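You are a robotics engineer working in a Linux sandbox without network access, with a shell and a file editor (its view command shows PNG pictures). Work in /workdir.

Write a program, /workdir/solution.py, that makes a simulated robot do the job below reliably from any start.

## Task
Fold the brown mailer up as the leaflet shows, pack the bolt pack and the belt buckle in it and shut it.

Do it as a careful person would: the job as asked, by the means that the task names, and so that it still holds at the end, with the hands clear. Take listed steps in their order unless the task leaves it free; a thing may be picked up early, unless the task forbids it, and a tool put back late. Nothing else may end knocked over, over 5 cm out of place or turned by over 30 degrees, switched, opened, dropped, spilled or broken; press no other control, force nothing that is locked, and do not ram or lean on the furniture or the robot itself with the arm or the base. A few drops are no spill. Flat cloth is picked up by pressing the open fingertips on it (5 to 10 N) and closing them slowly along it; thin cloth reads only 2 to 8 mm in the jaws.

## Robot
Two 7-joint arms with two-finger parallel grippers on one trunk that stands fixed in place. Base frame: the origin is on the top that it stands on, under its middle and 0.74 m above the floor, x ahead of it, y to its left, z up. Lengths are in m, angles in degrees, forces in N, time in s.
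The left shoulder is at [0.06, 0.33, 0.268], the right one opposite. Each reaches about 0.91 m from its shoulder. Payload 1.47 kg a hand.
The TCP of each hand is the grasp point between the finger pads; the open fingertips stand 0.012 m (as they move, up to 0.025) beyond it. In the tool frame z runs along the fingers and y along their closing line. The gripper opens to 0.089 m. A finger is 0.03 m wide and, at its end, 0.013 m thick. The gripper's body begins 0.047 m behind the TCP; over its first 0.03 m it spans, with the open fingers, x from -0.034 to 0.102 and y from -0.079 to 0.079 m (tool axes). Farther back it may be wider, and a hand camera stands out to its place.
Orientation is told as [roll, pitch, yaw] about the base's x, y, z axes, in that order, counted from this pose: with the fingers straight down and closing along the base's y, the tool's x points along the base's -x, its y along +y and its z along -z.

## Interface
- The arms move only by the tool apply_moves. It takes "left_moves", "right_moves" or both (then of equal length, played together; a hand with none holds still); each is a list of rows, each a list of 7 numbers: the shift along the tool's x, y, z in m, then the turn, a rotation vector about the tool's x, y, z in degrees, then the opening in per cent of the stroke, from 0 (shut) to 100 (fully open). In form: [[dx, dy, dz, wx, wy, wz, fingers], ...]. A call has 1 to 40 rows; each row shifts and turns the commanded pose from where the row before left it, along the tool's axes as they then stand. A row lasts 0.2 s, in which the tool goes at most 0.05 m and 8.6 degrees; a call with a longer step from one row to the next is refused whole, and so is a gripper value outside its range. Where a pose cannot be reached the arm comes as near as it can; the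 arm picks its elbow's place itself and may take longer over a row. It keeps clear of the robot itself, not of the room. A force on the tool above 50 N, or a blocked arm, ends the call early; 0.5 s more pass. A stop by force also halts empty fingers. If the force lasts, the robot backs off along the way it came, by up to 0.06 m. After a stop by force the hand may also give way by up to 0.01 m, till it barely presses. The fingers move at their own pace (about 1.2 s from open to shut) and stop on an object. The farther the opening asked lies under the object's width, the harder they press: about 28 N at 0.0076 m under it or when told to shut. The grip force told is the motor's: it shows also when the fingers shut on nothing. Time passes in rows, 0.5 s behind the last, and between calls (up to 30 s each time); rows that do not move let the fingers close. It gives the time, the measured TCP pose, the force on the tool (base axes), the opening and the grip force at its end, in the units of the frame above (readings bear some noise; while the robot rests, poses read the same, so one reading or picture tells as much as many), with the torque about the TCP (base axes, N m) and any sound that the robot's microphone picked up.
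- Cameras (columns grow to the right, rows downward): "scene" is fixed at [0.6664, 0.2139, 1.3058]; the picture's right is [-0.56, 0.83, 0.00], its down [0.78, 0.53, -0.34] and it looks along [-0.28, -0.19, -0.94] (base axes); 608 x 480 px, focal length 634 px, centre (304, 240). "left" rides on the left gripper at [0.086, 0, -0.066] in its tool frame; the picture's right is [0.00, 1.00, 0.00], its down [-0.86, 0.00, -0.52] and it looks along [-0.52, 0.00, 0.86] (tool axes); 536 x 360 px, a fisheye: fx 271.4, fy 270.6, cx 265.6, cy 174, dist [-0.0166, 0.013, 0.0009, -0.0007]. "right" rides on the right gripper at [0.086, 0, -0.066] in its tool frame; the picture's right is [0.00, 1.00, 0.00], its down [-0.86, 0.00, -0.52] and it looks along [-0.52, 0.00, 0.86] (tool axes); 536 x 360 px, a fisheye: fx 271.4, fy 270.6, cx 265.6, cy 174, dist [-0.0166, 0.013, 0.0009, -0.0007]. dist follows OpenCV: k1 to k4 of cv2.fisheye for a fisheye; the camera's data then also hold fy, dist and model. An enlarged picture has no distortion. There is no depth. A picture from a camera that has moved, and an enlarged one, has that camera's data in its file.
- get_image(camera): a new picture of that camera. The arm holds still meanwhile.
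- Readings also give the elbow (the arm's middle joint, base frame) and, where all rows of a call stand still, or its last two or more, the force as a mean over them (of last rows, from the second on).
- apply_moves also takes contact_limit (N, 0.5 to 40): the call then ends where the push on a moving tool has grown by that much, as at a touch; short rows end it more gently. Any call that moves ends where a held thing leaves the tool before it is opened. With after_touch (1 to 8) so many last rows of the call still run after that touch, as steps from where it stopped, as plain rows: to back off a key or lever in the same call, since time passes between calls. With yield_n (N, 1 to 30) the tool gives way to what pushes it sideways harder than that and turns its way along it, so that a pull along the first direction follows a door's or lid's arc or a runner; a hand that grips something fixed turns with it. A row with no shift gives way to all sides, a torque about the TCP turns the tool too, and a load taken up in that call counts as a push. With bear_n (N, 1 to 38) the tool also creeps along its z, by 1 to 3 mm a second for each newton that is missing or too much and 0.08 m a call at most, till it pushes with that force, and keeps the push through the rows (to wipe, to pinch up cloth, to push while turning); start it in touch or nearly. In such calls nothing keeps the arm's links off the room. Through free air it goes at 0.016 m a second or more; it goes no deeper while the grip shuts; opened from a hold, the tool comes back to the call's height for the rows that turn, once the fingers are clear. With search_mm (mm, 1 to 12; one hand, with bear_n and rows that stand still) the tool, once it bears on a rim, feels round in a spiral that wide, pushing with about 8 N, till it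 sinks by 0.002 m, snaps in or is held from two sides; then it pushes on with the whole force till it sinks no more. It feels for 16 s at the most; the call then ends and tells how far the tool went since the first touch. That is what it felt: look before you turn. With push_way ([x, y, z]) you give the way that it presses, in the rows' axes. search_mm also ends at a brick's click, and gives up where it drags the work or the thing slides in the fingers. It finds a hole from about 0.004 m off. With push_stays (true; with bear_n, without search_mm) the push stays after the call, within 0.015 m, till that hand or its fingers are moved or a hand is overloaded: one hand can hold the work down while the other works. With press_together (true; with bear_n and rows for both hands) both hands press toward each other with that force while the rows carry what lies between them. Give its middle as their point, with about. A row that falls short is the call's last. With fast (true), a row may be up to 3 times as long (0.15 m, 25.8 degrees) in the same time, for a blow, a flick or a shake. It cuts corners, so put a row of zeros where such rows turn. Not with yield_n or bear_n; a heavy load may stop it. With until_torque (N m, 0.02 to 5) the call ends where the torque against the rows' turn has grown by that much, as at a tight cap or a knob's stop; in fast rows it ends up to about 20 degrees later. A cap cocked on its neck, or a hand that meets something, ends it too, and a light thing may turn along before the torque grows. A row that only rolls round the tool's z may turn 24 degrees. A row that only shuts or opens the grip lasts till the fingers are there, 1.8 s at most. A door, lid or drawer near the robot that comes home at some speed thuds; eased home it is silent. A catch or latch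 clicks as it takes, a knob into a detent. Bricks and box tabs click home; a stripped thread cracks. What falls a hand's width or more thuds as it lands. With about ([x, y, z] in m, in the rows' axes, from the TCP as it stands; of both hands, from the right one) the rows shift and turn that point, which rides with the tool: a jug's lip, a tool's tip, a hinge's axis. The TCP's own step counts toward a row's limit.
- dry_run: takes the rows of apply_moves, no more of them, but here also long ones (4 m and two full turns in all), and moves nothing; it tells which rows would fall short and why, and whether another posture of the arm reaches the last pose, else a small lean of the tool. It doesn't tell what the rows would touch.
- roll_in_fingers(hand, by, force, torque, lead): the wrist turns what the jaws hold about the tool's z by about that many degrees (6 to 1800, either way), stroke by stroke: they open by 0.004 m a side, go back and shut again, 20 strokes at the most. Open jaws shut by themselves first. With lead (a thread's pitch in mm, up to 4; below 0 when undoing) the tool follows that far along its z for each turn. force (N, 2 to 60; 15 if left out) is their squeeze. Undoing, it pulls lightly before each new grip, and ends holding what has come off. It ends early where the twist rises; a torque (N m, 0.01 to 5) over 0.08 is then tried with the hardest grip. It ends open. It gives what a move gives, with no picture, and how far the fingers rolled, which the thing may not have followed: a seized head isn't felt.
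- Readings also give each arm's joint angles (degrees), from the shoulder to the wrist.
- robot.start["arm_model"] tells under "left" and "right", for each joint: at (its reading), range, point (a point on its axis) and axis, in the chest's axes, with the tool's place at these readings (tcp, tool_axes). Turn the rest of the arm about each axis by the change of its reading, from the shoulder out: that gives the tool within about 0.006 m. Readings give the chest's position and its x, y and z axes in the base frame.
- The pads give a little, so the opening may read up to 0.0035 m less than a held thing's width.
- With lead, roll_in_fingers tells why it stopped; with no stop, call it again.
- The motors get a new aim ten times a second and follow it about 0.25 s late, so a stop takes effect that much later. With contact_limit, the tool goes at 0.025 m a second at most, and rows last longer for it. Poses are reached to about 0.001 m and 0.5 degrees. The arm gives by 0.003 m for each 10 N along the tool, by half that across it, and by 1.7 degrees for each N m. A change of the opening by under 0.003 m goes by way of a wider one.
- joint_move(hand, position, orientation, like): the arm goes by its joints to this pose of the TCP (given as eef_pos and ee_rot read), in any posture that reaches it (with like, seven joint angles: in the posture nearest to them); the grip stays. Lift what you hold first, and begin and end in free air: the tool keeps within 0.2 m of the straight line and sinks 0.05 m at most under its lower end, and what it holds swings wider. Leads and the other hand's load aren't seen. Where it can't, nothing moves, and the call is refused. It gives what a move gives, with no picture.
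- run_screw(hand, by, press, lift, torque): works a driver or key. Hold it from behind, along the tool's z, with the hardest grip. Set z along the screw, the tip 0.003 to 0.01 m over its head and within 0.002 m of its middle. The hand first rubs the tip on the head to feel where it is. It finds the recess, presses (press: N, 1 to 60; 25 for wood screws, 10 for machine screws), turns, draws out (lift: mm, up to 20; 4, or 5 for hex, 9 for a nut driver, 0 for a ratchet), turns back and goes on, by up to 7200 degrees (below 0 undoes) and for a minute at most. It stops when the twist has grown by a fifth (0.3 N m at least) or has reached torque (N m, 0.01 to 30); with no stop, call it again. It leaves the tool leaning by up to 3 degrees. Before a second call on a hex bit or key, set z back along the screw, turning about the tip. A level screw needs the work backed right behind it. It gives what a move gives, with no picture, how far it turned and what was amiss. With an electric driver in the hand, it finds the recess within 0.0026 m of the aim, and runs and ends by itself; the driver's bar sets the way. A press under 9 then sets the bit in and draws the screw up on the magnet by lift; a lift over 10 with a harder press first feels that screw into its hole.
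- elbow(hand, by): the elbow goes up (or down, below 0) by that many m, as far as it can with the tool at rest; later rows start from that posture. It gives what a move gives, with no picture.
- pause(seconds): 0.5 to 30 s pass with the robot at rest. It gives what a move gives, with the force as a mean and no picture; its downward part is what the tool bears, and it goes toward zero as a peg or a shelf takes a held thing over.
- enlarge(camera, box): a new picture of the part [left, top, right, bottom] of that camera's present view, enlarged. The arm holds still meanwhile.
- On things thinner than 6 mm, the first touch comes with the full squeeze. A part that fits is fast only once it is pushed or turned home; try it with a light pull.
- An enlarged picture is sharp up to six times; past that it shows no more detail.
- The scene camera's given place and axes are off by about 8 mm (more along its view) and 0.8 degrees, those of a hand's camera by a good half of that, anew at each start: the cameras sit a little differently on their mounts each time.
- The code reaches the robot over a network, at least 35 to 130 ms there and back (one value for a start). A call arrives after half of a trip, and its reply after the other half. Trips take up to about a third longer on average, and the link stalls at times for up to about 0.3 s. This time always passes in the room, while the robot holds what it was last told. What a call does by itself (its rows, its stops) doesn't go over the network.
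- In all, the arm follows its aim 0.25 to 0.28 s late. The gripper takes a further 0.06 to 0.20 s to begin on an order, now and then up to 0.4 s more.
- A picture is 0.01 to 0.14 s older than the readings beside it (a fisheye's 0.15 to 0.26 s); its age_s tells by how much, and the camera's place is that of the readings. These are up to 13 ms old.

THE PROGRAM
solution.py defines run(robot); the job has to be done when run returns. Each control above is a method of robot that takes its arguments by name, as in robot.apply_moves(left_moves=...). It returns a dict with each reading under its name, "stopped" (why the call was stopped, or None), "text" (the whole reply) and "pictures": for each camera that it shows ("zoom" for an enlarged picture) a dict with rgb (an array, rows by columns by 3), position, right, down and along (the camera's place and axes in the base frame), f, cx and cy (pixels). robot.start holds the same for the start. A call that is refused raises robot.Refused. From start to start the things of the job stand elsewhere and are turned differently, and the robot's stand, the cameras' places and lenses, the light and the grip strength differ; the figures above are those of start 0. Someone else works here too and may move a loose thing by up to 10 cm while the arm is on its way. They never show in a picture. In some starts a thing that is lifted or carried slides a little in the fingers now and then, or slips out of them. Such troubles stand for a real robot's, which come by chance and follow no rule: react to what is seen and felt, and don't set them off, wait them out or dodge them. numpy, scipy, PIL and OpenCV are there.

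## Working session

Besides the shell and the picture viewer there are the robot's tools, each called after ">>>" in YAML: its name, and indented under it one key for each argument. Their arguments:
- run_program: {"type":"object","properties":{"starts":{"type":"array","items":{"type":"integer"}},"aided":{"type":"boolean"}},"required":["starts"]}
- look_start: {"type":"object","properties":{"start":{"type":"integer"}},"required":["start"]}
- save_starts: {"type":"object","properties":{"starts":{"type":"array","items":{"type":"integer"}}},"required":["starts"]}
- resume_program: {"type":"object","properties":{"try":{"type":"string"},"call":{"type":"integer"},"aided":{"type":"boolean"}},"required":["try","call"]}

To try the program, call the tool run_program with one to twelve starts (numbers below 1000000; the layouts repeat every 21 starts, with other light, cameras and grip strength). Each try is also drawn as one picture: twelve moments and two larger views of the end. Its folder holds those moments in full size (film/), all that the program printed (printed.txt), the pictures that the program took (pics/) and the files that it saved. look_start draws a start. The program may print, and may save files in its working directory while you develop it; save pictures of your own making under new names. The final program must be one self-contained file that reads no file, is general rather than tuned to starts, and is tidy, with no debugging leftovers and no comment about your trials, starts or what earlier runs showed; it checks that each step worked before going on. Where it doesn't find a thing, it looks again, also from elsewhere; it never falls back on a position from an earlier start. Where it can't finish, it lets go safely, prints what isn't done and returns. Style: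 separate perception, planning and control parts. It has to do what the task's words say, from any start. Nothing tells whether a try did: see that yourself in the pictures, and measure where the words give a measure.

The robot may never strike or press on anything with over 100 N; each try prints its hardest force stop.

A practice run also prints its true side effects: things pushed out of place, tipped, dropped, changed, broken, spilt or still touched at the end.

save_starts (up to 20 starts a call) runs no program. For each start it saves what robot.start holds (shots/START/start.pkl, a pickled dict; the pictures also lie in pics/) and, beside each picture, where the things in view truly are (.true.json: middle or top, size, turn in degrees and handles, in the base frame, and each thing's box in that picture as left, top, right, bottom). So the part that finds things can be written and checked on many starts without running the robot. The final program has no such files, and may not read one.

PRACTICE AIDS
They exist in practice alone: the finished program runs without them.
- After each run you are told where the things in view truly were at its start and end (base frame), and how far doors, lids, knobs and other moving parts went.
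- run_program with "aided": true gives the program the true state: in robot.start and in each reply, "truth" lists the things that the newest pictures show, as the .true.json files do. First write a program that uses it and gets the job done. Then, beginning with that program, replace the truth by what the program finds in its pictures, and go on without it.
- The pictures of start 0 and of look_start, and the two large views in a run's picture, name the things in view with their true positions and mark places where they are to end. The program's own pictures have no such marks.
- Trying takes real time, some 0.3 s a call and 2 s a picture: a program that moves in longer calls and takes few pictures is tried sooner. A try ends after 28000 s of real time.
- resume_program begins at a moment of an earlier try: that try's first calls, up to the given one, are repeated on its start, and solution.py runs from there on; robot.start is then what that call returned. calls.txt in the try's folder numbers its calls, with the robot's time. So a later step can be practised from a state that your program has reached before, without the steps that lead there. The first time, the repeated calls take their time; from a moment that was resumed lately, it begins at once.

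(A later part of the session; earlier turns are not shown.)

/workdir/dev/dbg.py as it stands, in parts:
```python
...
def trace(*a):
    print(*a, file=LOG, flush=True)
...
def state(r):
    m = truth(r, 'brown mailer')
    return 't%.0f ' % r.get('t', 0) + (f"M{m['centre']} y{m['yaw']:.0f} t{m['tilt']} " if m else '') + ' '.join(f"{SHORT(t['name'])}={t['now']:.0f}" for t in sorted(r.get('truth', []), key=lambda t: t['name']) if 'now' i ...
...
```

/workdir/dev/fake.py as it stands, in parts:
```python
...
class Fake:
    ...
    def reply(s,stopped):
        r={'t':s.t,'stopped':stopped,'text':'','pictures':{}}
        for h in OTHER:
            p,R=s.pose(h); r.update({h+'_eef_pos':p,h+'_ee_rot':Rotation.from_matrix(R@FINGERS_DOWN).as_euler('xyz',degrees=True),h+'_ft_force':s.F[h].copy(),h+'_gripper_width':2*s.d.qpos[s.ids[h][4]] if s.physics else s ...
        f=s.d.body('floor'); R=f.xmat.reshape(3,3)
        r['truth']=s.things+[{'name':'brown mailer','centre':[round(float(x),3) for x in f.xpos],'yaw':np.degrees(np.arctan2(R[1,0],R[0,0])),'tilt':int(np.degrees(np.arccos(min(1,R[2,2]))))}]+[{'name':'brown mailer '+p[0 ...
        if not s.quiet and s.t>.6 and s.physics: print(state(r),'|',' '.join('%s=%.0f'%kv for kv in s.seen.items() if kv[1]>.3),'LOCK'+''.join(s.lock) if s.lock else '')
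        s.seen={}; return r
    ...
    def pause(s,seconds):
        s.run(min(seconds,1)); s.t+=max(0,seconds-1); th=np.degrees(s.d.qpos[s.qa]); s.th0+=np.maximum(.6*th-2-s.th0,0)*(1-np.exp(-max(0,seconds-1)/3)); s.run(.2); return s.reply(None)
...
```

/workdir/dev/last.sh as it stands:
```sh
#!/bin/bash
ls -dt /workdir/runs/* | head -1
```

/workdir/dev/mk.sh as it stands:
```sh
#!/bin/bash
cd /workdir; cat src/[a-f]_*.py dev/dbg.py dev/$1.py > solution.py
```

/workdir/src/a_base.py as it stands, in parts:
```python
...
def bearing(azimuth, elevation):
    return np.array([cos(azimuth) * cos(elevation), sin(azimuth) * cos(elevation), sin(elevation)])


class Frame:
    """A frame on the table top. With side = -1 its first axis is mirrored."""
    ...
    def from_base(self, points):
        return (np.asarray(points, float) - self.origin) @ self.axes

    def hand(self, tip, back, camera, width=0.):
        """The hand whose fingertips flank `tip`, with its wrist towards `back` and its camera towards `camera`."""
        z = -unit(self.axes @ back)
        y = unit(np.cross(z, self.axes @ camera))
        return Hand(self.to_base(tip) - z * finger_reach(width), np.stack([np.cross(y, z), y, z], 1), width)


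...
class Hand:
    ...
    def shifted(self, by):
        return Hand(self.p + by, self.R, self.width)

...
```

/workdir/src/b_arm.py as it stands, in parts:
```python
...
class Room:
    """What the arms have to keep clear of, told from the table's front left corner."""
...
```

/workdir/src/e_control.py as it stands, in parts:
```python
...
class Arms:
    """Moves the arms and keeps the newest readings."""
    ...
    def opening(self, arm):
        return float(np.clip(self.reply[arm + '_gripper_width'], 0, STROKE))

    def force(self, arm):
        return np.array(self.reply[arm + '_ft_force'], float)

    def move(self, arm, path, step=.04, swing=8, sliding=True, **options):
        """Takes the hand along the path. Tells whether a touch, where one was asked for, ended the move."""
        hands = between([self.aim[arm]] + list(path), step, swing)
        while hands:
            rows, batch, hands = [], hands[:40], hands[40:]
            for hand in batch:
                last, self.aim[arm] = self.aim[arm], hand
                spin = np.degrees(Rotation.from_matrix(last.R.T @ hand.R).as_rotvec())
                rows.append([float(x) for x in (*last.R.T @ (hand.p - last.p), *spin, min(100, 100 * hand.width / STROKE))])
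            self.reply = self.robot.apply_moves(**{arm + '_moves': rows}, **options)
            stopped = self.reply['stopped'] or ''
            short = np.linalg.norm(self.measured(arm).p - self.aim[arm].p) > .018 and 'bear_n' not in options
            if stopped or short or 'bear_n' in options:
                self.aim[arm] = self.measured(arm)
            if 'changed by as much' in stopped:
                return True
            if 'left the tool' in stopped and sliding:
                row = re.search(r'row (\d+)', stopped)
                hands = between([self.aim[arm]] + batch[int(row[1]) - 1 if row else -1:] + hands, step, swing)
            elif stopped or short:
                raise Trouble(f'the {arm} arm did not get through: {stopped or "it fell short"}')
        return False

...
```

>>> resume_program:
  try: "032_start14"
  call: 99
  aided: true

```text
start 14: the program ran to its end; ended at 219 s after 17 calls; force stops 0; side effects: kit box front is still touched; kit box right side is still touched; kit box right inner is still touched; picture: runs/033_start14/film.png
truly, at the start (base frame, m): brown mailer middle [0.216, 0.062, 0.002], turned 71.0 degrees; bolt pack middle [0.129, -0.211, 0.009], turned -74.0 degrees; brown mailer inside top [0.213, 0.063, 0.003], turned 71.0 degrees; belt buckle middle [0.263, 0.376, 0.011], turned 87.0 degrees; brown mailer front wall middle [0.299, 0.033, 0.002], turned to 0.0 degrees (shut 90.0, open 0.0); brown mailer left front ear middle [0.261, -0.075, 0.002], turned to -0.0 degrees (shut 90.0, open 0.0); brown mailer right front ear middle [0.336, 0.142, 0.002], turned to -0.0 degrees (shut 90.0, open 0.0); brown mailer left outer wall middle [0.175, -0.056, 0.002], turned to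 -0.0 degrees (shut 90.0, open 0.0); brown mailer left wall top middle [0.164, -0.089, 0.002], turned to 0.0 degrees (shut 90.0, open 0.0); brown mailer left inner wall middle [0.153, -0.122, 0.002], turned to 0.0 degrees (shut 90.0, open 0.0); brown mailer right outer wall middle [0.257, 0.18, 0.002], turned to -0.0 degrees (shut 90.0, open 0.0); brown mailer right inner wall middle [0.28, 0.245, 0.002], turned to 0.0 degrees (shut 90.0, open 0.0); brown mailer right wall top middle [0.269, 0.213, 0.002], turned to 0.0 degrees (shut 90.0, open 0.0); brown mailer back wall middle [0.133, 0.091, 0.002], turned to -0.0 degrees (shut 90.0, open 0.0); brown mailer left back ear middle [0.097, -0.018, 0.002], turned to 0.0 degrees (shut 90.0, open 0.0); brown mailer right back ear middle [0.172, 0.199, 0.002], turned to 0.0 degrees (shut 90.0, open 0.0)
truly, at the end (base frame, m): brown mailer middle [0.285, -0.039, 0.002], turned -55.0 degrees; bolt pack middle [0.129, -0.211, 0.009], turned -74.0 degrees; brown mailer inside top [0.288, -0.036, 0.003], turned -55.0 degrees; belt buckle middle [0.263, 0.376, 0.011], turned 87.0 degrees; brown mailer right wall top middle [0.336, -0.112, 0.066], turned to 68.2 degrees (shut 90.0, open 0.0); brown mailer right inner wall middle [0.335, -0.11, 0.036], turned to 111.8 degrees (shut 90.0, open 0.0); brown mailer right outer wall middle [0.338, -0.115, 0.033], turned to 90.3 degrees (shut 90.0, open 0.0); brown mailer right front ear middle [0.311, -0.131, 0.032], turned to 89.8 degrees (shut 90.0, open 0.0); brown mailer right back ear middle [0.366, -0.092, 0.035], turned to 89.9 degrees (shut 90.0, open 0.0); brown mailer left front ear middle [0.172, 0.023, 0.032], turned to 0.0 degrees (shut 90.0, open 0.0); brown mailer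 front wall middle [0.238, -0.071, 0.033], turned to 89.5 degrees (shut 90.0, open 0.0); brown mailer left outer wall middle [0.213, 0.063, 0.002], turned to 0.7 degrees (shut 90.0, open 0.0); brown mailer back wall middle [0.335, -0.004, 0.033], turned to 82.3 degrees (shut 90.0, open 0.0); brown mailer right lid wing middle [0.431, -0.065, 0.103], turned to 1.3 degrees (shut 90.0, open 0.0); brown mailer left wall top middle [0.193, 0.092, 0.002], turned to 0.1 degrees (shut 90.0, open 0.0); brown mailer left back ear middle [0.273, 0.093, 0.031], turned to -12.1 degrees (shut 90.0, open 0.0)
truly, parts that move: brown mailer front wall turns from 90 (shut) to 0 (open) degrees: 0 at the start, 0 to 130.7 on the way, 89.5 at the end; brown mailer left front ear turns from 90 (shut) to 0 (open) degrees: -0 at the start, -0 to -0 on the way, 0 at the end; brown mailer right front ear turns from 90 (shut) to 0 (open) degrees: -0 at the start, -0 to 155.4 on the way, 89.8 at the end; brown mailer left outer wall turns from 90 (shut) to 0 (open) degrees: -0 at the start, -0 to 1 on the way, 0.7 at the end; brown mailer left wall top turns from 90 (shut) to 0 (open) degrees: 0 at the start, 0 to 0.1 on the way, 0.1 at the end; brown mailer left inner wall turns from 90 (shut) to 0 (open) degrees: 0 at the start, 0 to 0 on the way, -0 at the end; brown mailer right outer wall turns from 90 (shut) to 0 (open) degrees: -0 at the start, -0 to 90.5 on the way, 90.3 at the end; brown mailer right inner wall turns from 90 (shut) to 0 (open) degrees: 0 at the start, 0 to 118.9 on the way, 111.8 at the end
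```

```bash
cd /workdir; d=$(dev/last.sh); cut -c1-200 $d/log.txt
```

```text
t192 M[0.285, -0.04, 0.002] y-55 t0 bw=82 fw=90 lbe=-12 rbe=90 rfe=90 riw=106 rlw=1 row=90 rwt=68
0.0644 [-0.7  1.8 -1.1] 0.014 1.5 t194 M[0.285, -0.04, 0.004] y-55 t1 bw=82 fw=90 lbe=-12 low=1 rbe=89 rfe=90 riw=108 rlw=1 row=90 rwt=64 []
0.0642 [ 0.   0.1 -0.2] 0.0089 5.0 t195 M[0.285, -0.04, 0.003] y-55 t1 bw=82 fw=90 lbe=-12 rbe=90 rfe=90 riw=116 rlw=1 row=90 rwt=64 []
0.0602 [ 0.8 -1.4  0.4] 0.0089 5.5 t196 M[0.284, -0.039, 0.002] y-55 t0 bw=82 fw=90 lbe=-12 rbe=90 rfe=90 riw=116 rlw=1 row=90 rwt=64 []
0.0562 [-2.8 -0.9  7.5] 0.0089 6.0 t197 M[0.285, -0.039, 0.002] y-55 t0 bw=82 fw=90 lbe=-12 rbe=90 rfe=90 riw=115 rlw=1 row=90 rwt=65 []
0.0522 [ 0.  -0.7  7.7] 0.0089 5.9 t197 M[0.285, -0.039, 0.002] y-55 t0 bw=82 fw=90 lbe=-12 rbe=90 rfe=90 riw=114 rlw=1 row=90 rwt=65 []
0.0482 [ 0.  -1.   8.5] 0.0089 6.4 t198 M[0.285, -0.039, 0.002] y-55 t0 bw=82 fw=90 lbe=-12 rbe=90 rfe=90 riw=114 rlw=1 row=90 rwt=66 []
0.0442 [ 1.  -1.2  8.1] 0.0089 6.7 t199 M[0.285, -0.039, 0.002] y-55 t0 bw=82 fw=90 lbe=-12 rbe=90 rfe=90 riw=113 rlw=1 row=90 rwt=67 []
0.0382 [0.4 0.1 8.7] 0.0089 5.8 t200 M[0.285, -0.039, 0.002] y-55 t0 bw=82 fw=90 lbe=-12 rbe=90 rfe=90 riw=112 rlw=1 row=90 rwt=68 []
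0.0384 [-0.9  1.5  0.4] 0.0141 0.9 t201 M[0.285, -0.04, 0.002] y-55 t0 bw=82 fw=90 lbe=-12 rbe=90 rfe=90 riw=110 rlw=1 row=90 rwt=66 []
0.0644 [-1.8  1.9 -1.1] 0.0147 1.4 t203 M[0.285, -0.04, 0.002] y-55 t0 bw=82 fw=90 lbe=-12 rbe=90 rfe=90 riw=112 rlw=1 row=90 rwt=59 []
0.0640 [-0.3  0.9  0.6] 0.0091 20.3 t204 M[0.284, -0.04, 0.002] y-55 t0 bw=82 fw=90 lbe=-12 rbe=90 rfe=90 riw=119 rlw=1 row=90 rwt=61 []
0.0600 [-1.2 -0.2  8.4] 0.0091 20.5 t205 M[0.284, -0.039, 0.002] y-55 t0 bw=82 fw=90 lbe=-12 rbe=90 rfe=90 riw=119 rlw=1 row=90 rwt=61 []
0.0560 [-6.3 -6.8 22.7] 0.0091 20.3 t206 M[0.285, -0.039, 0.002] y-55 t0 bw=82 fw=90 lbe=-12 rbe=90 rfe=90 riw=118 rlw=1 row=90 rwt=61 []
0.0520 [-2.9 -3.8 20.9] 0.0091 15.2 t207 M[0.285, -0.039, 0.002] y-55 t0 bw=82 fw=90 lbe=-12 rbe=90 rfe=90 riw=116 rlw=1 row=90 rwt=64 []
0.0480 [-3.2 -4.4 20.5] 0.0091 15.7 t208 M[0.285, -0.039, 0.002] y-55 t0 bw=82 fw=90 lbe=-12 rbe=90 rfe=90 riw=114 rlw=1 row=90 rwt=66 []
t219 M[0.285, -0.039, 0.002] y-55 t0 bw=82 fw=90 lbe=-12 rbe=90 rfe=90 riw=112 rlw=1 row=90 rwt=68
```

```bash
cd /workdir; cp dev/s8.py dev/e9.py; cat >> dev/e9.py <<'E'
def run(robot, corner=(.36, .54)):
    A = Arms(robot, Room(*corner)); A.aim['left'].width = 0; A.aim['right'].width = .034; A.move('right', [A.aim['right']]); trace(state(A.reply))
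    M = Frame(.284, -.039, -55)
    def H(u, z, pitch=90, w=.034): return M.hand(np.array([u, 0, z]) - w / 2 * bearing(0, pitch + 90), bearing(0, pitch) - np.interp(pitch, (45, 65), (0, .2)) * V, -V, w)
    def go(*L):
        A.move('right', [H(*L)], step=.004, swing=5); trace(L, np.round(A.force('right'), 1), A.opening('right'), state(A.reply), [l for l in A.reply['text'].split('\n') if 'click' in l or 'sound' in l])
    try:
        go(.075, .07, 65, .024); go(.083, .069, 65, .018)
        for z in (.066, .064, .062, .06): go(.083, z, 65, .018)
        A.reply = robot.pause(seconds=8); trace(state(A.reply))
        go(.079, .062, 65, .021); go(.074, .059, 65, .026); go(.069, .054, 68, .031); go(.064, .045, 76); go(.063, .03, 85); go(.071, .024, 90, .025); go(.078, .018, 90, .018); go(.083, .012, 90, .012); go(.087, .008, 90, .006)
        go(.075, .02, 90, .03); go(.075, .1, 90, .03)
    except Trouble as e: trace(e, state(A.reply))
E
dev/mk.sh e9
```

```text
(no output)
```

>>> resume_program:
  try: "032_start14"
  call: 87
  aided: true

```text
start 14: the program ran to its end; ended at 214 s after 21 calls; force stops 1, the hardest at 50 N; side effects: kit box front is still touched; kit box right side is still touched; picture: runs/034_start14/film.png
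truly, at the start (base frame, m): brown mailer middle [0.216, 0.062, 0.002], turned 71.0 degrees; bolt pack middle [0.129, -0.211, 0.009], turned -74.0 degrees; brown mailer inside top [0.213, 0.063, 0.003], turned 71.0 degrees; belt buckle middle [0.263, 0.376, 0.011], turned 87.0 degrees; brown mailer front wall middle [0.299, 0.033, 0.002], turned to 0.0 degrees (shut 90.0, open 0.0); brown mailer left front ear middle [0.261, -0.075, 0.002], turned to -0.0 degrees (shut 90.0, open 0.0); brown mailer right front ear middle [0.336, 0.142, 0.002], turned to -0.0 degrees (shut 90.0, open 0.0); brown mailer left outer wall middle [0.175, -0.056, 0.002], turned to -0.0 degrees (shut 90.0, open 0.0); brown mailer left wall top middle [0.164, -0.089, 0.002], turned to 0.0 degrees (shut 90.0, open 0.0); brown mailer left inner wall middle [0.153, -0.122, 0.002], turned to 0.0 degrees (shut 90.0, open 0.0); brown mailer right outer wall middle [0.257, 0.18, 0.002], turned to -0.0 degrees (shut 90.0, open 0.0); brown mailer right inner wall middle [0.28, 0.245, 0.002], turned to 0.0 degrees (shut 90.0, open 0.0); brown mailer right wall top middle [0.269, 0.213, 0.002], turned to 0.0 degrees (shut 90.0, open 0.0); brown mailer back wall middle [0.133, 0.091, 0.002], turned to -0.0 degrees (shut 90.0, open 0.0); brown mailer left back ear middle [0.097, -0.018, 0.002], turned to 0.0 degrees (shut 90.0, open 0.0); brown mailer right back ear middle [0.172, 0.199, 0.002], turned to 0.0 degrees (shut 90.0, open 0.0)
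truly, at the end (base frame, m): brown mailer middle [0.286, -0.038, 0.002], turned -54.0 degrees; bolt pack middle [0.129, -0.211, 0.009], turned -74.0 degrees; brown mailer inside top [0.29, -0.035, 0.003], turned -54.0 degrees; belt buckle middle [0.263, 0.376, 0.011], turned 87.0 degrees; brown mailer right inner wall middle [0.335, -0.106, 0.036], turned to 104.0 degrees (shut 90.0, open 0.0); brown mailer right outer wall middle [0.341, -0.114, 0.033], turned to 89.6 degrees (shut 90.0, open 0.0); brown mailer right wall top middle [0.339, -0.111, 0.066], turned to 70.7 degrees (shut 90.0, open 0.0); brown mailer right front ear middle [0.313, -0.13, 0.032], turned to 89.5 degrees (shut 90.0, open 0.0); brown mailer right back ear middle [0.367, -0.091, 0.035], turned to 89.4 degrees (shut 90.0, open 0.0); brown mailer left front ear middle [0.173, 0.023, 0.032], turned to 0.0 degrees (shut 90.0, open 0.0); brown mailer front wall middle [0.24, -0.071, 0.033], turned to 89.1 degrees (shut 90.0, open 0.0); brown mailer left outer wall middle [0.214, 0.064, 0.002], turned to 0.4 degrees (shut 90.0, open 0.0); brown mailer back wall middle [0.335, -0.003, 0.033], turned to 83.0 degrees (shut 90.0, open 0.0); brown mailer right lid wing middle [0.431, -0.063, 0.104], turned to 1.3 degrees (shut 90.0, open 0.0); brown mailer left wall top middle [0.193, 0.092, 0.002], turned to 0.0 degrees (shut 90.0, open 0.0); brown mailer left back ear middle [0.273, 0.093, 0.031], turned to -12.1 degrees (shut 90.0, open 0.0)
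truly, parts that move: brown mailer front wall turns from 90 (shut) to 0 (open) degrees: 0 at the start, 0 to 130.7 on the way, 89.1 at the end; brown mailer left front ear turns from 90 (shut) to 0 (open) degrees: -0 at the start, -0 to -0 on the way, 0 at the end; brown mailer right front ear turns from 90 (shut) to 0 (open) degrees: -0 at the start, -0 to 155.4 on the way, 89.5 at the end; brown mailer left outer wall turns from 90 (shut) to 0 (open) degrees: -0 at the start, -0 to 0.8 on the way, 0.4 at the end; brown mailer left wall top turns from 90 (shut) to 0 (open) degrees: 0 at the start, 0 to 0.1 on the way, 0 at the end; brown mailer left inner wall turns from 90 (shut) to 0 (open) degrees: 0 at the start, 0 to 0 on the way, -0 at the end; brown mailer right outer wall turns from 90 (shut) to 0 (open) degrees: -0 at the start, -0 to 90.5 on the way, 89.6 at the end; brown mailer right inner wall turns from 90 (shut) to 0 (open) degrees: 0 at the start, 0 to 104 on the way, 104 at the end
```

```bash
cd /workdir; d=$(dev/last.sh); cut -c1-200 $d/log.txt | sed 's/M\[[^]]*\] y-55 //'
```

```text
t184 t0 bw=80 fw=90 lbe=-12 rbe=94 rfe=93 riw=22 rlw=1 row=90 rwt=65
(0.075, 0.07, 65, 0.024) [0.6 0.  3.4] 0.0251 t185 t0 bw=80 fw=90 lbe=-12 rbe=91 rfe=92 riw=20 rlw=1 row=89 rwt=72 []
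(0.083, 0.069, 65, 0.018) [0.9 0.7 3.8] 0.0192 t186 t0 bw=81 fw=90 lbe=-12 rbe=89 rfe=92 riw=19 rlw=1 row=87 rwt=76 []
(0.083, 0.066, 65, 0.018) [ 0.4 -1.6  3.7] 0.0162 t188 t0 bw=81 fw=90 lbe=-12 rbe=89 rfe=92 riw=33 rlw=1 row=87 rwt=80 []
(0.083, 0.064, 65, 0.018) [-0.5  2.1  3.6] 0.0203 t189 t0 bw=82 fw=90 lbe=-12 rbe=89 rfe=92 riw=26 rlw=1 row=86 rwt=81 []
(0.083, 0.062, 65, 0.018) [-3.5  0.1  9.6] 0.0199 t190 t0 bw=82 fw=90 lbe=-12 rbe=89 rfe=92 riw=32 rlw=1 row=86 rwt=80 []
(0.083, 0.06, 65, 0.018) [-2.1  2.8  7.9] 0.0189 t195 t0 bw=82 fw=90 lbe=-12 rbe=89 rfe=92 riw=46 rlw=1 row=87 rwt=80 []
t203 t0 bw=83 fw=90 lbe=-12 rbe=89 rfe=92 riw=46 rlw=1 row=88 rwt=84
(0.079, 0.062, 65, 0.021) [-0.8  0.2  0.5] 0.023 t205 t0 bw=82 fw=90 lbe=-12 rbe=89 rfe=92 riw=42 rlw=1 row=87 rwt=79 []
(0.074, 0.059, 65, 0.026) [-0.2 -0.5  3.7] 0.0258 t206 t0 bw=82 fw=90 lbe=-12 rbe=90 rfe=92 riw=38 rlw=1 row=88 rwt=82 []
(0.069, 0.054, 68, 0.031) [-0.3  0.5  2.9] 0.0312 t207 t0 bw=82 fw=90 lbe=-12 rbe=90 rfe=92 riw=42 rlw=1 row=88 rwt=84 []
(0.064, 0.045, 76) [1.  0.6 1.8] 0.0343 t208 t0 bw=83 fw=90 lbe=-12 rbe=89 rfe=92 riw=48 rlw=1 row=88 rwt=85 []
(0.063, 0.03, 85) [-0.7  0.9  2.2] 0.0343 t209 t0 bw=83 fw=90 lbe=-12 rbe=89 rfe=92 riw=61 rlw=1 row=88 rwt=86 []
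(0.071, 0.024, 90, 0.025) [ 0.3  0.5 -0.5] 0.025 t211 t0 bw=83 fw=90 lbe=-12 rbe=90 rfe=91 riw=75 rlw=1 row=89 rwt=86 []
(0.078, 0.018, 90, 0.018) [-3.2  0.5 10.4] 0.0213 t213 t0 bw=84 fw=89 lbe=-12 rbe=90 rfe=90 riw=80 rlw=1 row=89 rwt=86 []
the right arm did not get through: stopped in row 2 (right hand): the force on the tool passed its limit at 50 N (the readings are from after the stop); the commanded pose is now the measured one t214
```

```bash
cd /workdir
tail -22 runs/034_start14/calls.txt | tr '\n' ';' | sed 's/apply_moves/am/g'; cp dev/s8.py dev/e9.py; cat >> dev/e9.py <<'E'
def run(robot, corner=(.36, .54)):
    A = Arms(robot, Room(*corner)); A.aim['left'].width = 0; A.aim['right'].width = .034; A.move('right', [A.aim['right']]); trace(state(A.reply))
    M = Frame(.284, -.039, -55)
    def H(u, z, pitch=90, w=.034): return M.hand(np.array([u, 0, z]) - w / 2 * bearing(0, pitch + 90), bearing(0, pitch) - np.interp(pitch, (45, 65), (0, .2)) * V, -V, w)
    def C(z, w): return H(.09 - w / 2, z, 90, w)
    def go(*L):
        A.move('right', list(L), step=.004, swing=5); trace(np.round(M.from_base(L[-1].p), 4), np.round(A.force('right'), 1), A.opening('right'), A.reply['right_grasp_force'], state(A.reply), [l for l in A.reply['text'].split('\n') if 'click' in l or 'sound' in l])
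    try:
        go(H(.066, .04, 90, .031)); go(H(.078, .04, 90, .019)); go(C(.04, .0085))
        go(C(.036, .005)); go(C(.032, .002))
        for z in (.029, .026, .023, .02, .017): go(C(z, .002))
        go(C(.028, .002)); go(C(.03, .03)); go(C(.1, .03))
    except Trouble as e: trace(e, state(A.reply))
E
dev/mk.sh e9
```

```text
87 183.3 s am;88 184.1 s am;89 185.1 s am;90 186.1 s am;91 187.5 s am;92 188.7 s am;93 189.4 s am;94 190.2 s am;95 191.4 s am;96 192.5 s am;97 193.9 s am;98 194.7 s am;99 203.3 s pause;100 204.6 s am;101 205.6 s am;102 206.6 s am;103 207.7 s am;104 209.4 s am;105 210.7 s am;106 211.4 s am;107 212.9 s am;108 214.2 s am;
```

>>> resume_program:
  try: "034_start14"
  call: 103
  aided: true

```text
start 14: the program ran to its end; ended at 227 s after 14 calls; force stops 0; side effects: kit box front is still touched; picture: runs/035_start14/film.png
truly, at the start (base frame, m): brown mailer middle [0.216, 0.062, 0.002], turned 71.0 degrees; bolt pack middle [0.129, -0.211, 0.009], turned -74.0 degrees; brown mailer inside top [0.213, 0.063, 0.003], turned 71.0 degrees; belt buckle middle [0.263, 0.376, 0.011], turned 87.0 degrees; brown mailer front wall middle [0.299, 0.033, 0.002], turned to 0.0 degrees (shut 90.0, open 0.0); brown mailer left front ear middle [0.261, -0.075, 0.002], turned to -0.0 degrees (shut 90.0, open 0.0); brown mailer right front ear middle [0.336, 0.142, 0.002], turned to -0.0 degrees (shut 90.0, open 0.0); brown mailer left outer wall middle [0.175, -0.056, 0.002], turned to -0.0 degrees (shut 90.0, open 0.0); brown mailer left wall top middle [0.164, -0.089, 0.002], turned to 0.0 degrees (shut 90.0, open 0.0); brown mailer left inner wall middle [0.153, -0.122, 0.002], turned to 0.0 degrees (shut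 90.0, open 0.0); brown mailer right outer wall middle [0.257, 0.18, 0.002], turned to -0.0 degrees (shut 90.0, open 0.0); brown mailer right inner wall middle [0.28, 0.245, 0.002], turned to 0.0 degrees (shut 90.0, open 0.0); brown mailer right wall top middle [0.269, 0.213, 0.002], turned to 0.0 degrees (shut 90.0, open 0.0); brown mailer back wall middle [0.133, 0.091, 0.002], turned to -0.0 degrees (shut 90.0, open 0.0); brown mailer left back ear middle [0.097, -0.018, 0.002], turned to 0.0 degrees (shut 90.0, open 0.0); brown mailer right back ear middle [0.172, 0.199, 0.002], turned to 0.0 degrees (shut 90.0, open 0.0)
truly, at the end (base frame, m): brown mailer middle [0.285, -0.039, 0.002], turned -55.0 degrees; bolt pack middle [0.129, -0.211, 0.009], turned -74.0 degrees; brown mailer inside top [0.288, -0.037, 0.003], turned -55.0 degrees; belt buckle middle [0.263, 0.376, 0.011], turned 87.0 degrees; brown mailer right wall top middle [0.337, -0.113, 0.066], turned to 74.7 degrees (shut 90.0, open 0.0); brown mailer left front ear middle [0.173, 0.022, 0.032], turned to 0.0 degrees (shut 90.0, open 0.0); brown mailer front wall middle [0.239, -0.072, 0.033], turned to 89.5 degrees (shut 90.0, open 0.0); brown mailer right inner wall middle [0.335, -0.11, 0.035], turned to 104.4 degrees (shut 90.0, open 0.0); brown mailer right outer wall middle [0.339, -0.116, 0.033], turned to 89.7 degrees (shut 90.0, open 0.0); brown mailer right front ear middle [0.311, -0.131, 0.032], turned to 89.5 degrees (shut 90.0, open 0.0); brown mailer right back ear middle [0.366, -0.093, 0.035], turned to 89.5 degrees (shut 90.0, open 0.0); brown mailer left outer wall middle [0.214, 0.063, 0.002], turned to 0.4 degrees (shut 90.0, open 0.0); brown mailer right lid wing middle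 [0.43, -0.066, 0.103], turned to 1.3 degrees (shut 90.0, open 0.0); brown mailer left wall top middle [0.194, 0.092, 0.002], turned to 0.0 degrees (shut 90.0, open 0.0); brown mailer back wall middle [0.335, -0.005, 0.033], turned to 82.8 degrees (shut 90.0, open 0.0); brown mailer left back ear middle [0.273, 0.092, 0.031], turned to -12.1 degrees (shut 90.0, open 0.0)
truly, parts that move: brown mailer front wall turns from 90 (shut) to 0 (open) degrees: 0 at the start, 0 to 90 on the way, 89.5 at the end; brown mailer left front ear turns from 90 (shut) to 0 (open) degrees: -0 at the start, -0 to -0 on the way, 0 at the end; brown mailer right front ear turns from 90 (shut) to 0 (open) degrees: -0 at the start, -0 to 92.6 on the way, 89.5 at the end; brown mailer left outer wall turns from 90 (shut) to 0 (open) degrees: -0 at the start, -0 to 0.5 on the way, 0.4 at the end; brown mailer left wall top turns from 90 (shut) to 0 (open) degrees: 0 at the start, 0 to 0 on the way, 0 at the end; brown mailer left inner wall turns from 90 (shut) to 0 (open) degrees: 0 at the start, 0 to 0 on the way, 0 at the end; brown mailer right outer wall turns from 90 (shut) to 0 (open) degrees: -0 at the start, -0 to 90.5 on the way, 89.7 at the end; brown mailer right inner wall turns from 90 (shut) to 0 (open) degrees: 0 at the start, 0 to 109.5 on the way, 104.4 at the end
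```

```bash
cd /workdir; d=$(dev/last.sh); cut -c1-200 $d/log.txt | sed 's/M\[[^]]*\] y-55 //'
```

```text
t209 t0 bw=83 fw=90 lbe=-12 rbe=89 rfe=92 riw=45 rlw=1 row=88 rwt=85
[ 0.0815 -0.0048  0.0641] [ 0.1 -0.5  1.8] 0.031 1.5 t210 t0 bw=83 fw=89 lbe=-12 rbe=90 rfe=92 riw=55 rlw=1 row=89 rwt=88 []
[ 0.0875 -0.0049  0.0645] [0.6 0.2 0.3] 0.0205 3.4 t212 t0 bw=84 fw=90 lbe=-12 rbe=90 rfe=92 riw=70 rlw=1 row=89 rwt=89 []
[ 0.09   -0.0049  0.0643] [-0.5 -0.3  3.1] 0.0163 20.5 t213 t0 bw=84 fw=90 lbe=-12 rbe=89 rfe=89 riw=80 rlw=1 row=89 rwt=86 []
[ 0.09   -0.0048  0.0601] [-5.3 -1.  16.2] 0.0163 20.5 t214 t0 bw=84 fw=90 lbe=-12 rbe=89 rfe=89 riw=81 rlw=1 row=89 rwt=85 []
[ 0.09   -0.0048  0.0559] [-11.3  -6.2  31.4] 0.0163 20.9 t215 t0 bw=84 fw=89 lbe=-12 rbe=89 rfe=89 riw=81 rlw=1 row=89 rwt=85 []
[ 0.09   -0.0048  0.0529] [-13.6  -3.6  35.2] 0.0166 21.6 t216 t0 bw=84 fw=89 lbe=-12 rbe=89 rfe=89 riw=81 rlw=1 row=89 rwt=85 []
[ 0.09   -0.0048  0.0499] [-11.8  -3.7  37. ] 0.0173 23.1 t217 t0 bw=84 fw=89 lbe=-12 rbe=89 rfe=89 riw=81 rlw=1 row=89 rwt=85 []
[ 0.09   -0.0048  0.0469] [-11.1  -4.6  38.8] 0.0179 24.4 t218 t0 bw=84 fw=89 lbe=-12 rbe=89 rfe=89 riw=82 rlw=1 row=89 rwt=85 []
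[ 0.09   -0.0048  0.0439] [-10.2  -4.2  40.9] 0.0186 25.3 t218 t0 bw=84 fw=89 lbe=-12 rbe=89 rfe=89 riw=82 rlw=1 row=89 rwt=84 []
[ 0.09   -0.0048  0.0409] [-9.5 -3.6 43.2] 0.0195 26.8 t219 t0 bw=84 fw=89 lbe=-12 rbe=89 rfe=90 riw=83 rlw=1 row=89 rwt=84 []
[ 0.09   -0.0048  0.0519] [ 2.1 -0.6  1.9] 0.0098 19.9 t221 M[0.283, -0.04, 0.002] y-56 t0 bw=83 fw=90 lbe=-12 rbe=90 rfe=90 riw=110 rlw=1 row=90 rwt=71 []
[ 0.09   -0.0048  0.0542] [-0.5 -1.1 -0.5] 0.0301 0.0 t222 t0 bw=83 fw=90 lbe=-12 rbe=90 rfe=90 riw=105 rlw=1 row=90 rwt=74 []
[ 0.09   -0.0048  0.1242] [-0.5 -0.3  0.6] 0.0301 0.1 t227 t0 bw=83 fw=90 lbe=-12 rbe=90 rfe=90 riw=104 rlw=1 row=90 rwt=75 []
```

```bash
cd /workdir; tail -5 runs/035_start14/calls.txt | tr '\n' ';' | sed 's/apply_moves/am/g'; python - <<'E'
s=open('dev/e9.py').read()
a=s.rindex('    try:')
s=s[:a].replace("A.aim['right'].width = .034","A.aim['right'].width = .002")+'''    try:
        for z in (.024, .02, .016, .012): go(C(z, .002))
        go(C(.02, .002)); go(C(.02, .03)); go(C(.085, .03)); go(C(.085, .0)); go(C(.07, 0).shifted(M.axes @ (-.004, 0, 0)))
        for z in (.067, .064, .061, .058): go(C(z, 0).shifted(M.axes @ (-.004, 0, 0)))
        go(C(.085, 0)); trace(A.reply['text'])
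    except Trouble as e: trace(e, state(A.reply))
'''
open('dev/e9.py','w').write(s)
E
dev/mk.sh e9
```

```text
113 218.5 s am;114 219.2 s am;115 221.2 s am;116 222.5 s am;117 226.7 s am;
```

>>> resume_program:
  try: "035_start14"
  call: 115
  aided: true

```text
start 14: the program ran to its end; ended at 240 s after 15 calls; force stops 0; side effects: kit box front is still touched; picture: runs/036_start14/film.png
truly, at the start (base frame, m): brown mailer middle [0.216, 0.062, 0.002], turned 71.0 degrees; bolt pack middle [0.129, -0.211, 0.009], turned -74.0 degrees; brown mailer inside top [0.213, 0.063, 0.003], turned 71.0 degrees; belt buckle middle [0.263, 0.376, 0.011], turned 87.0 degrees; brown mailer front wall middle [0.299, 0.033, 0.002], turned to 0.0 degrees (shut 90.0, open 0.0); brown mailer left front ear middle [0.261, -0.075, 0.002], turned to -0.0 degrees (shut 90.0, open 0.0); brown mailer right front ear middle [0.336, 0.142, 0.002], turned to -0.0 degrees (shut 90.0, open 0.0); brown mailer left outer wall middle [0.175, -0.056, 0.002], turned to -0.0 degrees (shut 90.0, open 0.0); brown mailer left wall top middle [0.164, -0.089, 0.002], turned to 0.0 degrees (shut 90.0, open 0.0); brown mailer left inner wall middle [0.153, -0.122, 0.002], turned to 0.0 degrees (shut 90.0, open 0.0); brown mailer right outer wall middle [0.257, 0.18, 0.002], turned to -0.0 degrees (shut 90.0, open 0.0); brown mailer right inner wall middle [0.28, 0.245, 0.002], turned to 0.0 degrees (shut 90.0, open 0.0); brown mailer right wall top middle [0.269, 0.213, 0.002], turned to 0.0 degrees (shut 90.0, open 0.0); brown mailer back wall middle [0.133, 0.091, 0.002], turned to -0.0 degrees (shut 90.0, open 0.0); brown mailer left back ear middle [0.097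, -0.018, 0.002], turned to 0.0 degrees (shut 90.0, open 0.0); brown mailer right back ear middle [0.172, 0.199, 0.002], turned to 0.0 degrees (shut 90.0, open 0.0)
truly, at the end (base frame, m): brown mailer middle [0.285, -0.039, 0.002], turned -55.0 degrees; bolt pack middle [0.129, -0.211, 0.009], turned -74.0 degrees; brown mailer inside top [0.288, -0.037, 0.003], turned -55.0 degrees; belt buckle middle [0.263, 0.376, 0.011], turned 87.0 degrees; brown mailer right wall top middle [0.337, -0.113, 0.065], turned to 88.0 degrees (shut 90.0, open 0.0); brown mailer left front ear middle [0.173, 0.022, 0.032], turned to 0.0 degrees (shut 90.0, open 0.0); brown mailer front wall middle [0.239, -0.072, 0.033], turned to 89.6 degrees (shut 90.0, open 0.0); brown mailer right inner wall middle [0.335, -0.11, 0.034], turned to 91.3 degrees (shut 90.0, open 0.0); brown mailer right outer wall middle [0.339, -0.116, 0.033], turned to 89.5 degrees (shut 90.0, open 0.0); brown mailer right front ear middle [0.311, -0.131, 0.032], turned to 89.5 degrees (shut 90.0, open 0.0); brown mailer right back ear middle [0.365, -0.093, 0.034], turned to 89.5 degrees (shut 90.0, open 0.0); brown mailer left outer wall middle [0.213, 0.063, 0.002], turned to 0.4 degrees (shut 90.0, open 0.0); brown mailer right lid wing middle [0.429, -0.067, 0.104], turned to 1.3 degrees (shut 90.0, open 0.0); brown mailer left wall top middle [0.193, 0.092, 0.002], turned to 0.0 degrees (shut 90.0, open 0.0); brown mailer back wall middle [0.334, -0.005, 0.033], turned to 83.8 degrees (shut 90.0, open 0.0); brown mailer left back ear middle [0.273, 0.092, 0.031], turned to -12.1 degrees (shut 90.0, open 0.0)
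truly, parts that move: brown mailer front wall turns from 90 (shut) to 0 (open) degrees: 0 at the start, 0 to 89.9 on the way, 89.6 at the end; brown mailer left front ear turns from 90 (shut) to 0 (open) degrees: -0 at the start, -0 to -0 on the way, 0 at the end; brown mailer right front ear turns from 90 (shut) to 0 (open) degrees: -0 at the start, -0 to 92.5 on the way, 89.5 at the end; brown mailer left outer wall turns from 90 (shut) to 0 (open) degrees: -0 at the start, -0 to 0.4 on the way, 0.4 at the end; brown mailer left wall top turns from 90 (shut) to 0 (open) degrees: 0 at the start, 0 to 0 on the way, 0 at the end; brown mailer left inner wall turns from 90 (shut) to 0 (open) degrees: 0 at the start, 0 to 0 on the way, 0 at the end; brown mailer right outer wall turns from 90 (shut) to 0 (open) degrees: -0 at the start, -0 to 90.3 on the way, 89.5 at the end; brown mailer right inner wall turns from 90 (shut) to 0 (open) degrees: 0 at the start, 0 to 109.2 on the way, 91.3 at the end
```

```bash
cd /workdir; d=$(dev/last.sh); cut -c1-200 $d/log.txt | sed 's/M\[[^]]*\] y-55 //' | head -18
```

```text
t221 t0 bw=83 fw=90 lbe=-12 rbe=89 rfe=90 riw=98 rlw=1 row=90 rwt=74
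[ 0.09   -0.0048  0.0479] [-1.1  0.6 17.1] 0.0098 20.4 t223 t0 bw=83 fw=90 lbe=-12 rbe=90 rfe=90 riw=109 rlw=1 row=90 rwt=71 []
[ 0.09   -0.0048  0.0439] [-5.8 -1.8 25.9] 0.0098 20.7 t224 t0 bw=83 fw=90 lbe=-12 rbe=90 rfe=90 riw=99 rlw=1 row=90 rwt=81 ['heard: click, click']
[ 0.09   -0.0048  0.0399] [-4.5 -1.3 27.4] 0.0098 20.9 t224 t0 bw=83 fw=90 lbe=-12 rbe=90 rfe=90 riw=99 rlw=1 row=90 rwt=82 []
[ 0.09   -0.0048  0.0359] [-5.4 -0.7 27.8] 0.0098 20.4 t225 t0 bw=83 fw=90 lbe=-12 rbe=90 rfe=90 riw=98 rlw=1 row=90 rwt=82 []
[ 0.09   -0.0048  0.0439] [4.3 2.1 0.9] 0.0098 20.4 t226 M[0.282, -0.043, 0.003] y-56 t1 bw=83 fw=90 lbe=-12 rbe=90 rfe=90 riw=98 rlw=1 row=90 rwt=82 []
[ 0.09   -0.0048  0.0442] [-0.1  0.  -0.6] 0.0296 0.2 t228 t0 bw=83 fw=90 lbe=-12 rbe=90 rfe=90 riw=98 rlw=1 row=90 rwt=81 []
[ 0.09   -0.0048  0.1092] [-0.2 -0.2 -0.2] 0.0296 0.0 t232 t0 bw=83 fw=90 lbe=-12 rbe=90 rfe=90 riw=98 rlw=1 row=90 rwt=81 []
[ 0.09   -0.0047  0.1087] [-0.1  0.1  0.1] 0.0002 23.8 t233 t0 bw=83 fw=90 lbe=-12 rbe=90 rfe=90 riw=98 rlw=1 row=90 rwt=81 []
[ 0.086  -0.0047  0.0937] [-2.3  0.1  6.6] 0.0002 22.7 t235 t0 bw=83 fw=90 lbe=-12 rbe=90 rfe=90 riw=98 rlw=1 row=90 rwt=81 []
[ 0.086  -0.0047  0.0907] [-5.3 -1.6 11.2] 0.0002 22.8 t236 t0 bw=83 fw=90 lbe=-12 rbe=90 rfe=90 riw=98 rlw=1 row=90 rwt=81 []
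[ 0.086  -0.0047  0.0877] [-7.  -0.9 18.4] 0.0002 22.9 t237 t0 bw=83 fw=90 lbe=-12 rbe=90 rfe=90 riw=98 rlw=1 row=90 rwt=82 []
[ 0.086  -0.0047  0.0847] [-11.1  -1.8  23.8] 0.0002 22.7 t237 t0 bw=83 fw=90 lbe=-12 rbe=90 rfe=90 riw=96 rlw=1 row=90 rwt=84 []
[ 0.086  -0.0047  0.0817] [-14.5  -3.   32.8] 0.0002 22.5 t238 t0 bw=84 fw=90 lbe=-12 rbe=90 rfe=90 riw=93 rlw=1 row=90 rwt=88 []
[ 0.09   -0.0047  0.1087] [ 0.1 -0.2  0.2] 0.0002 22.5 t240 t0 bw=84 fw=90 lbe=-12 rbe=90 rfe=90 riw=91 rlw=1 row=90 rwt=88 []
t: 240.2
left_eef_pos: [0.205, -0.0241, 0.0526]
left_ee_rot: [0.4, -22.1, -55.2]
```

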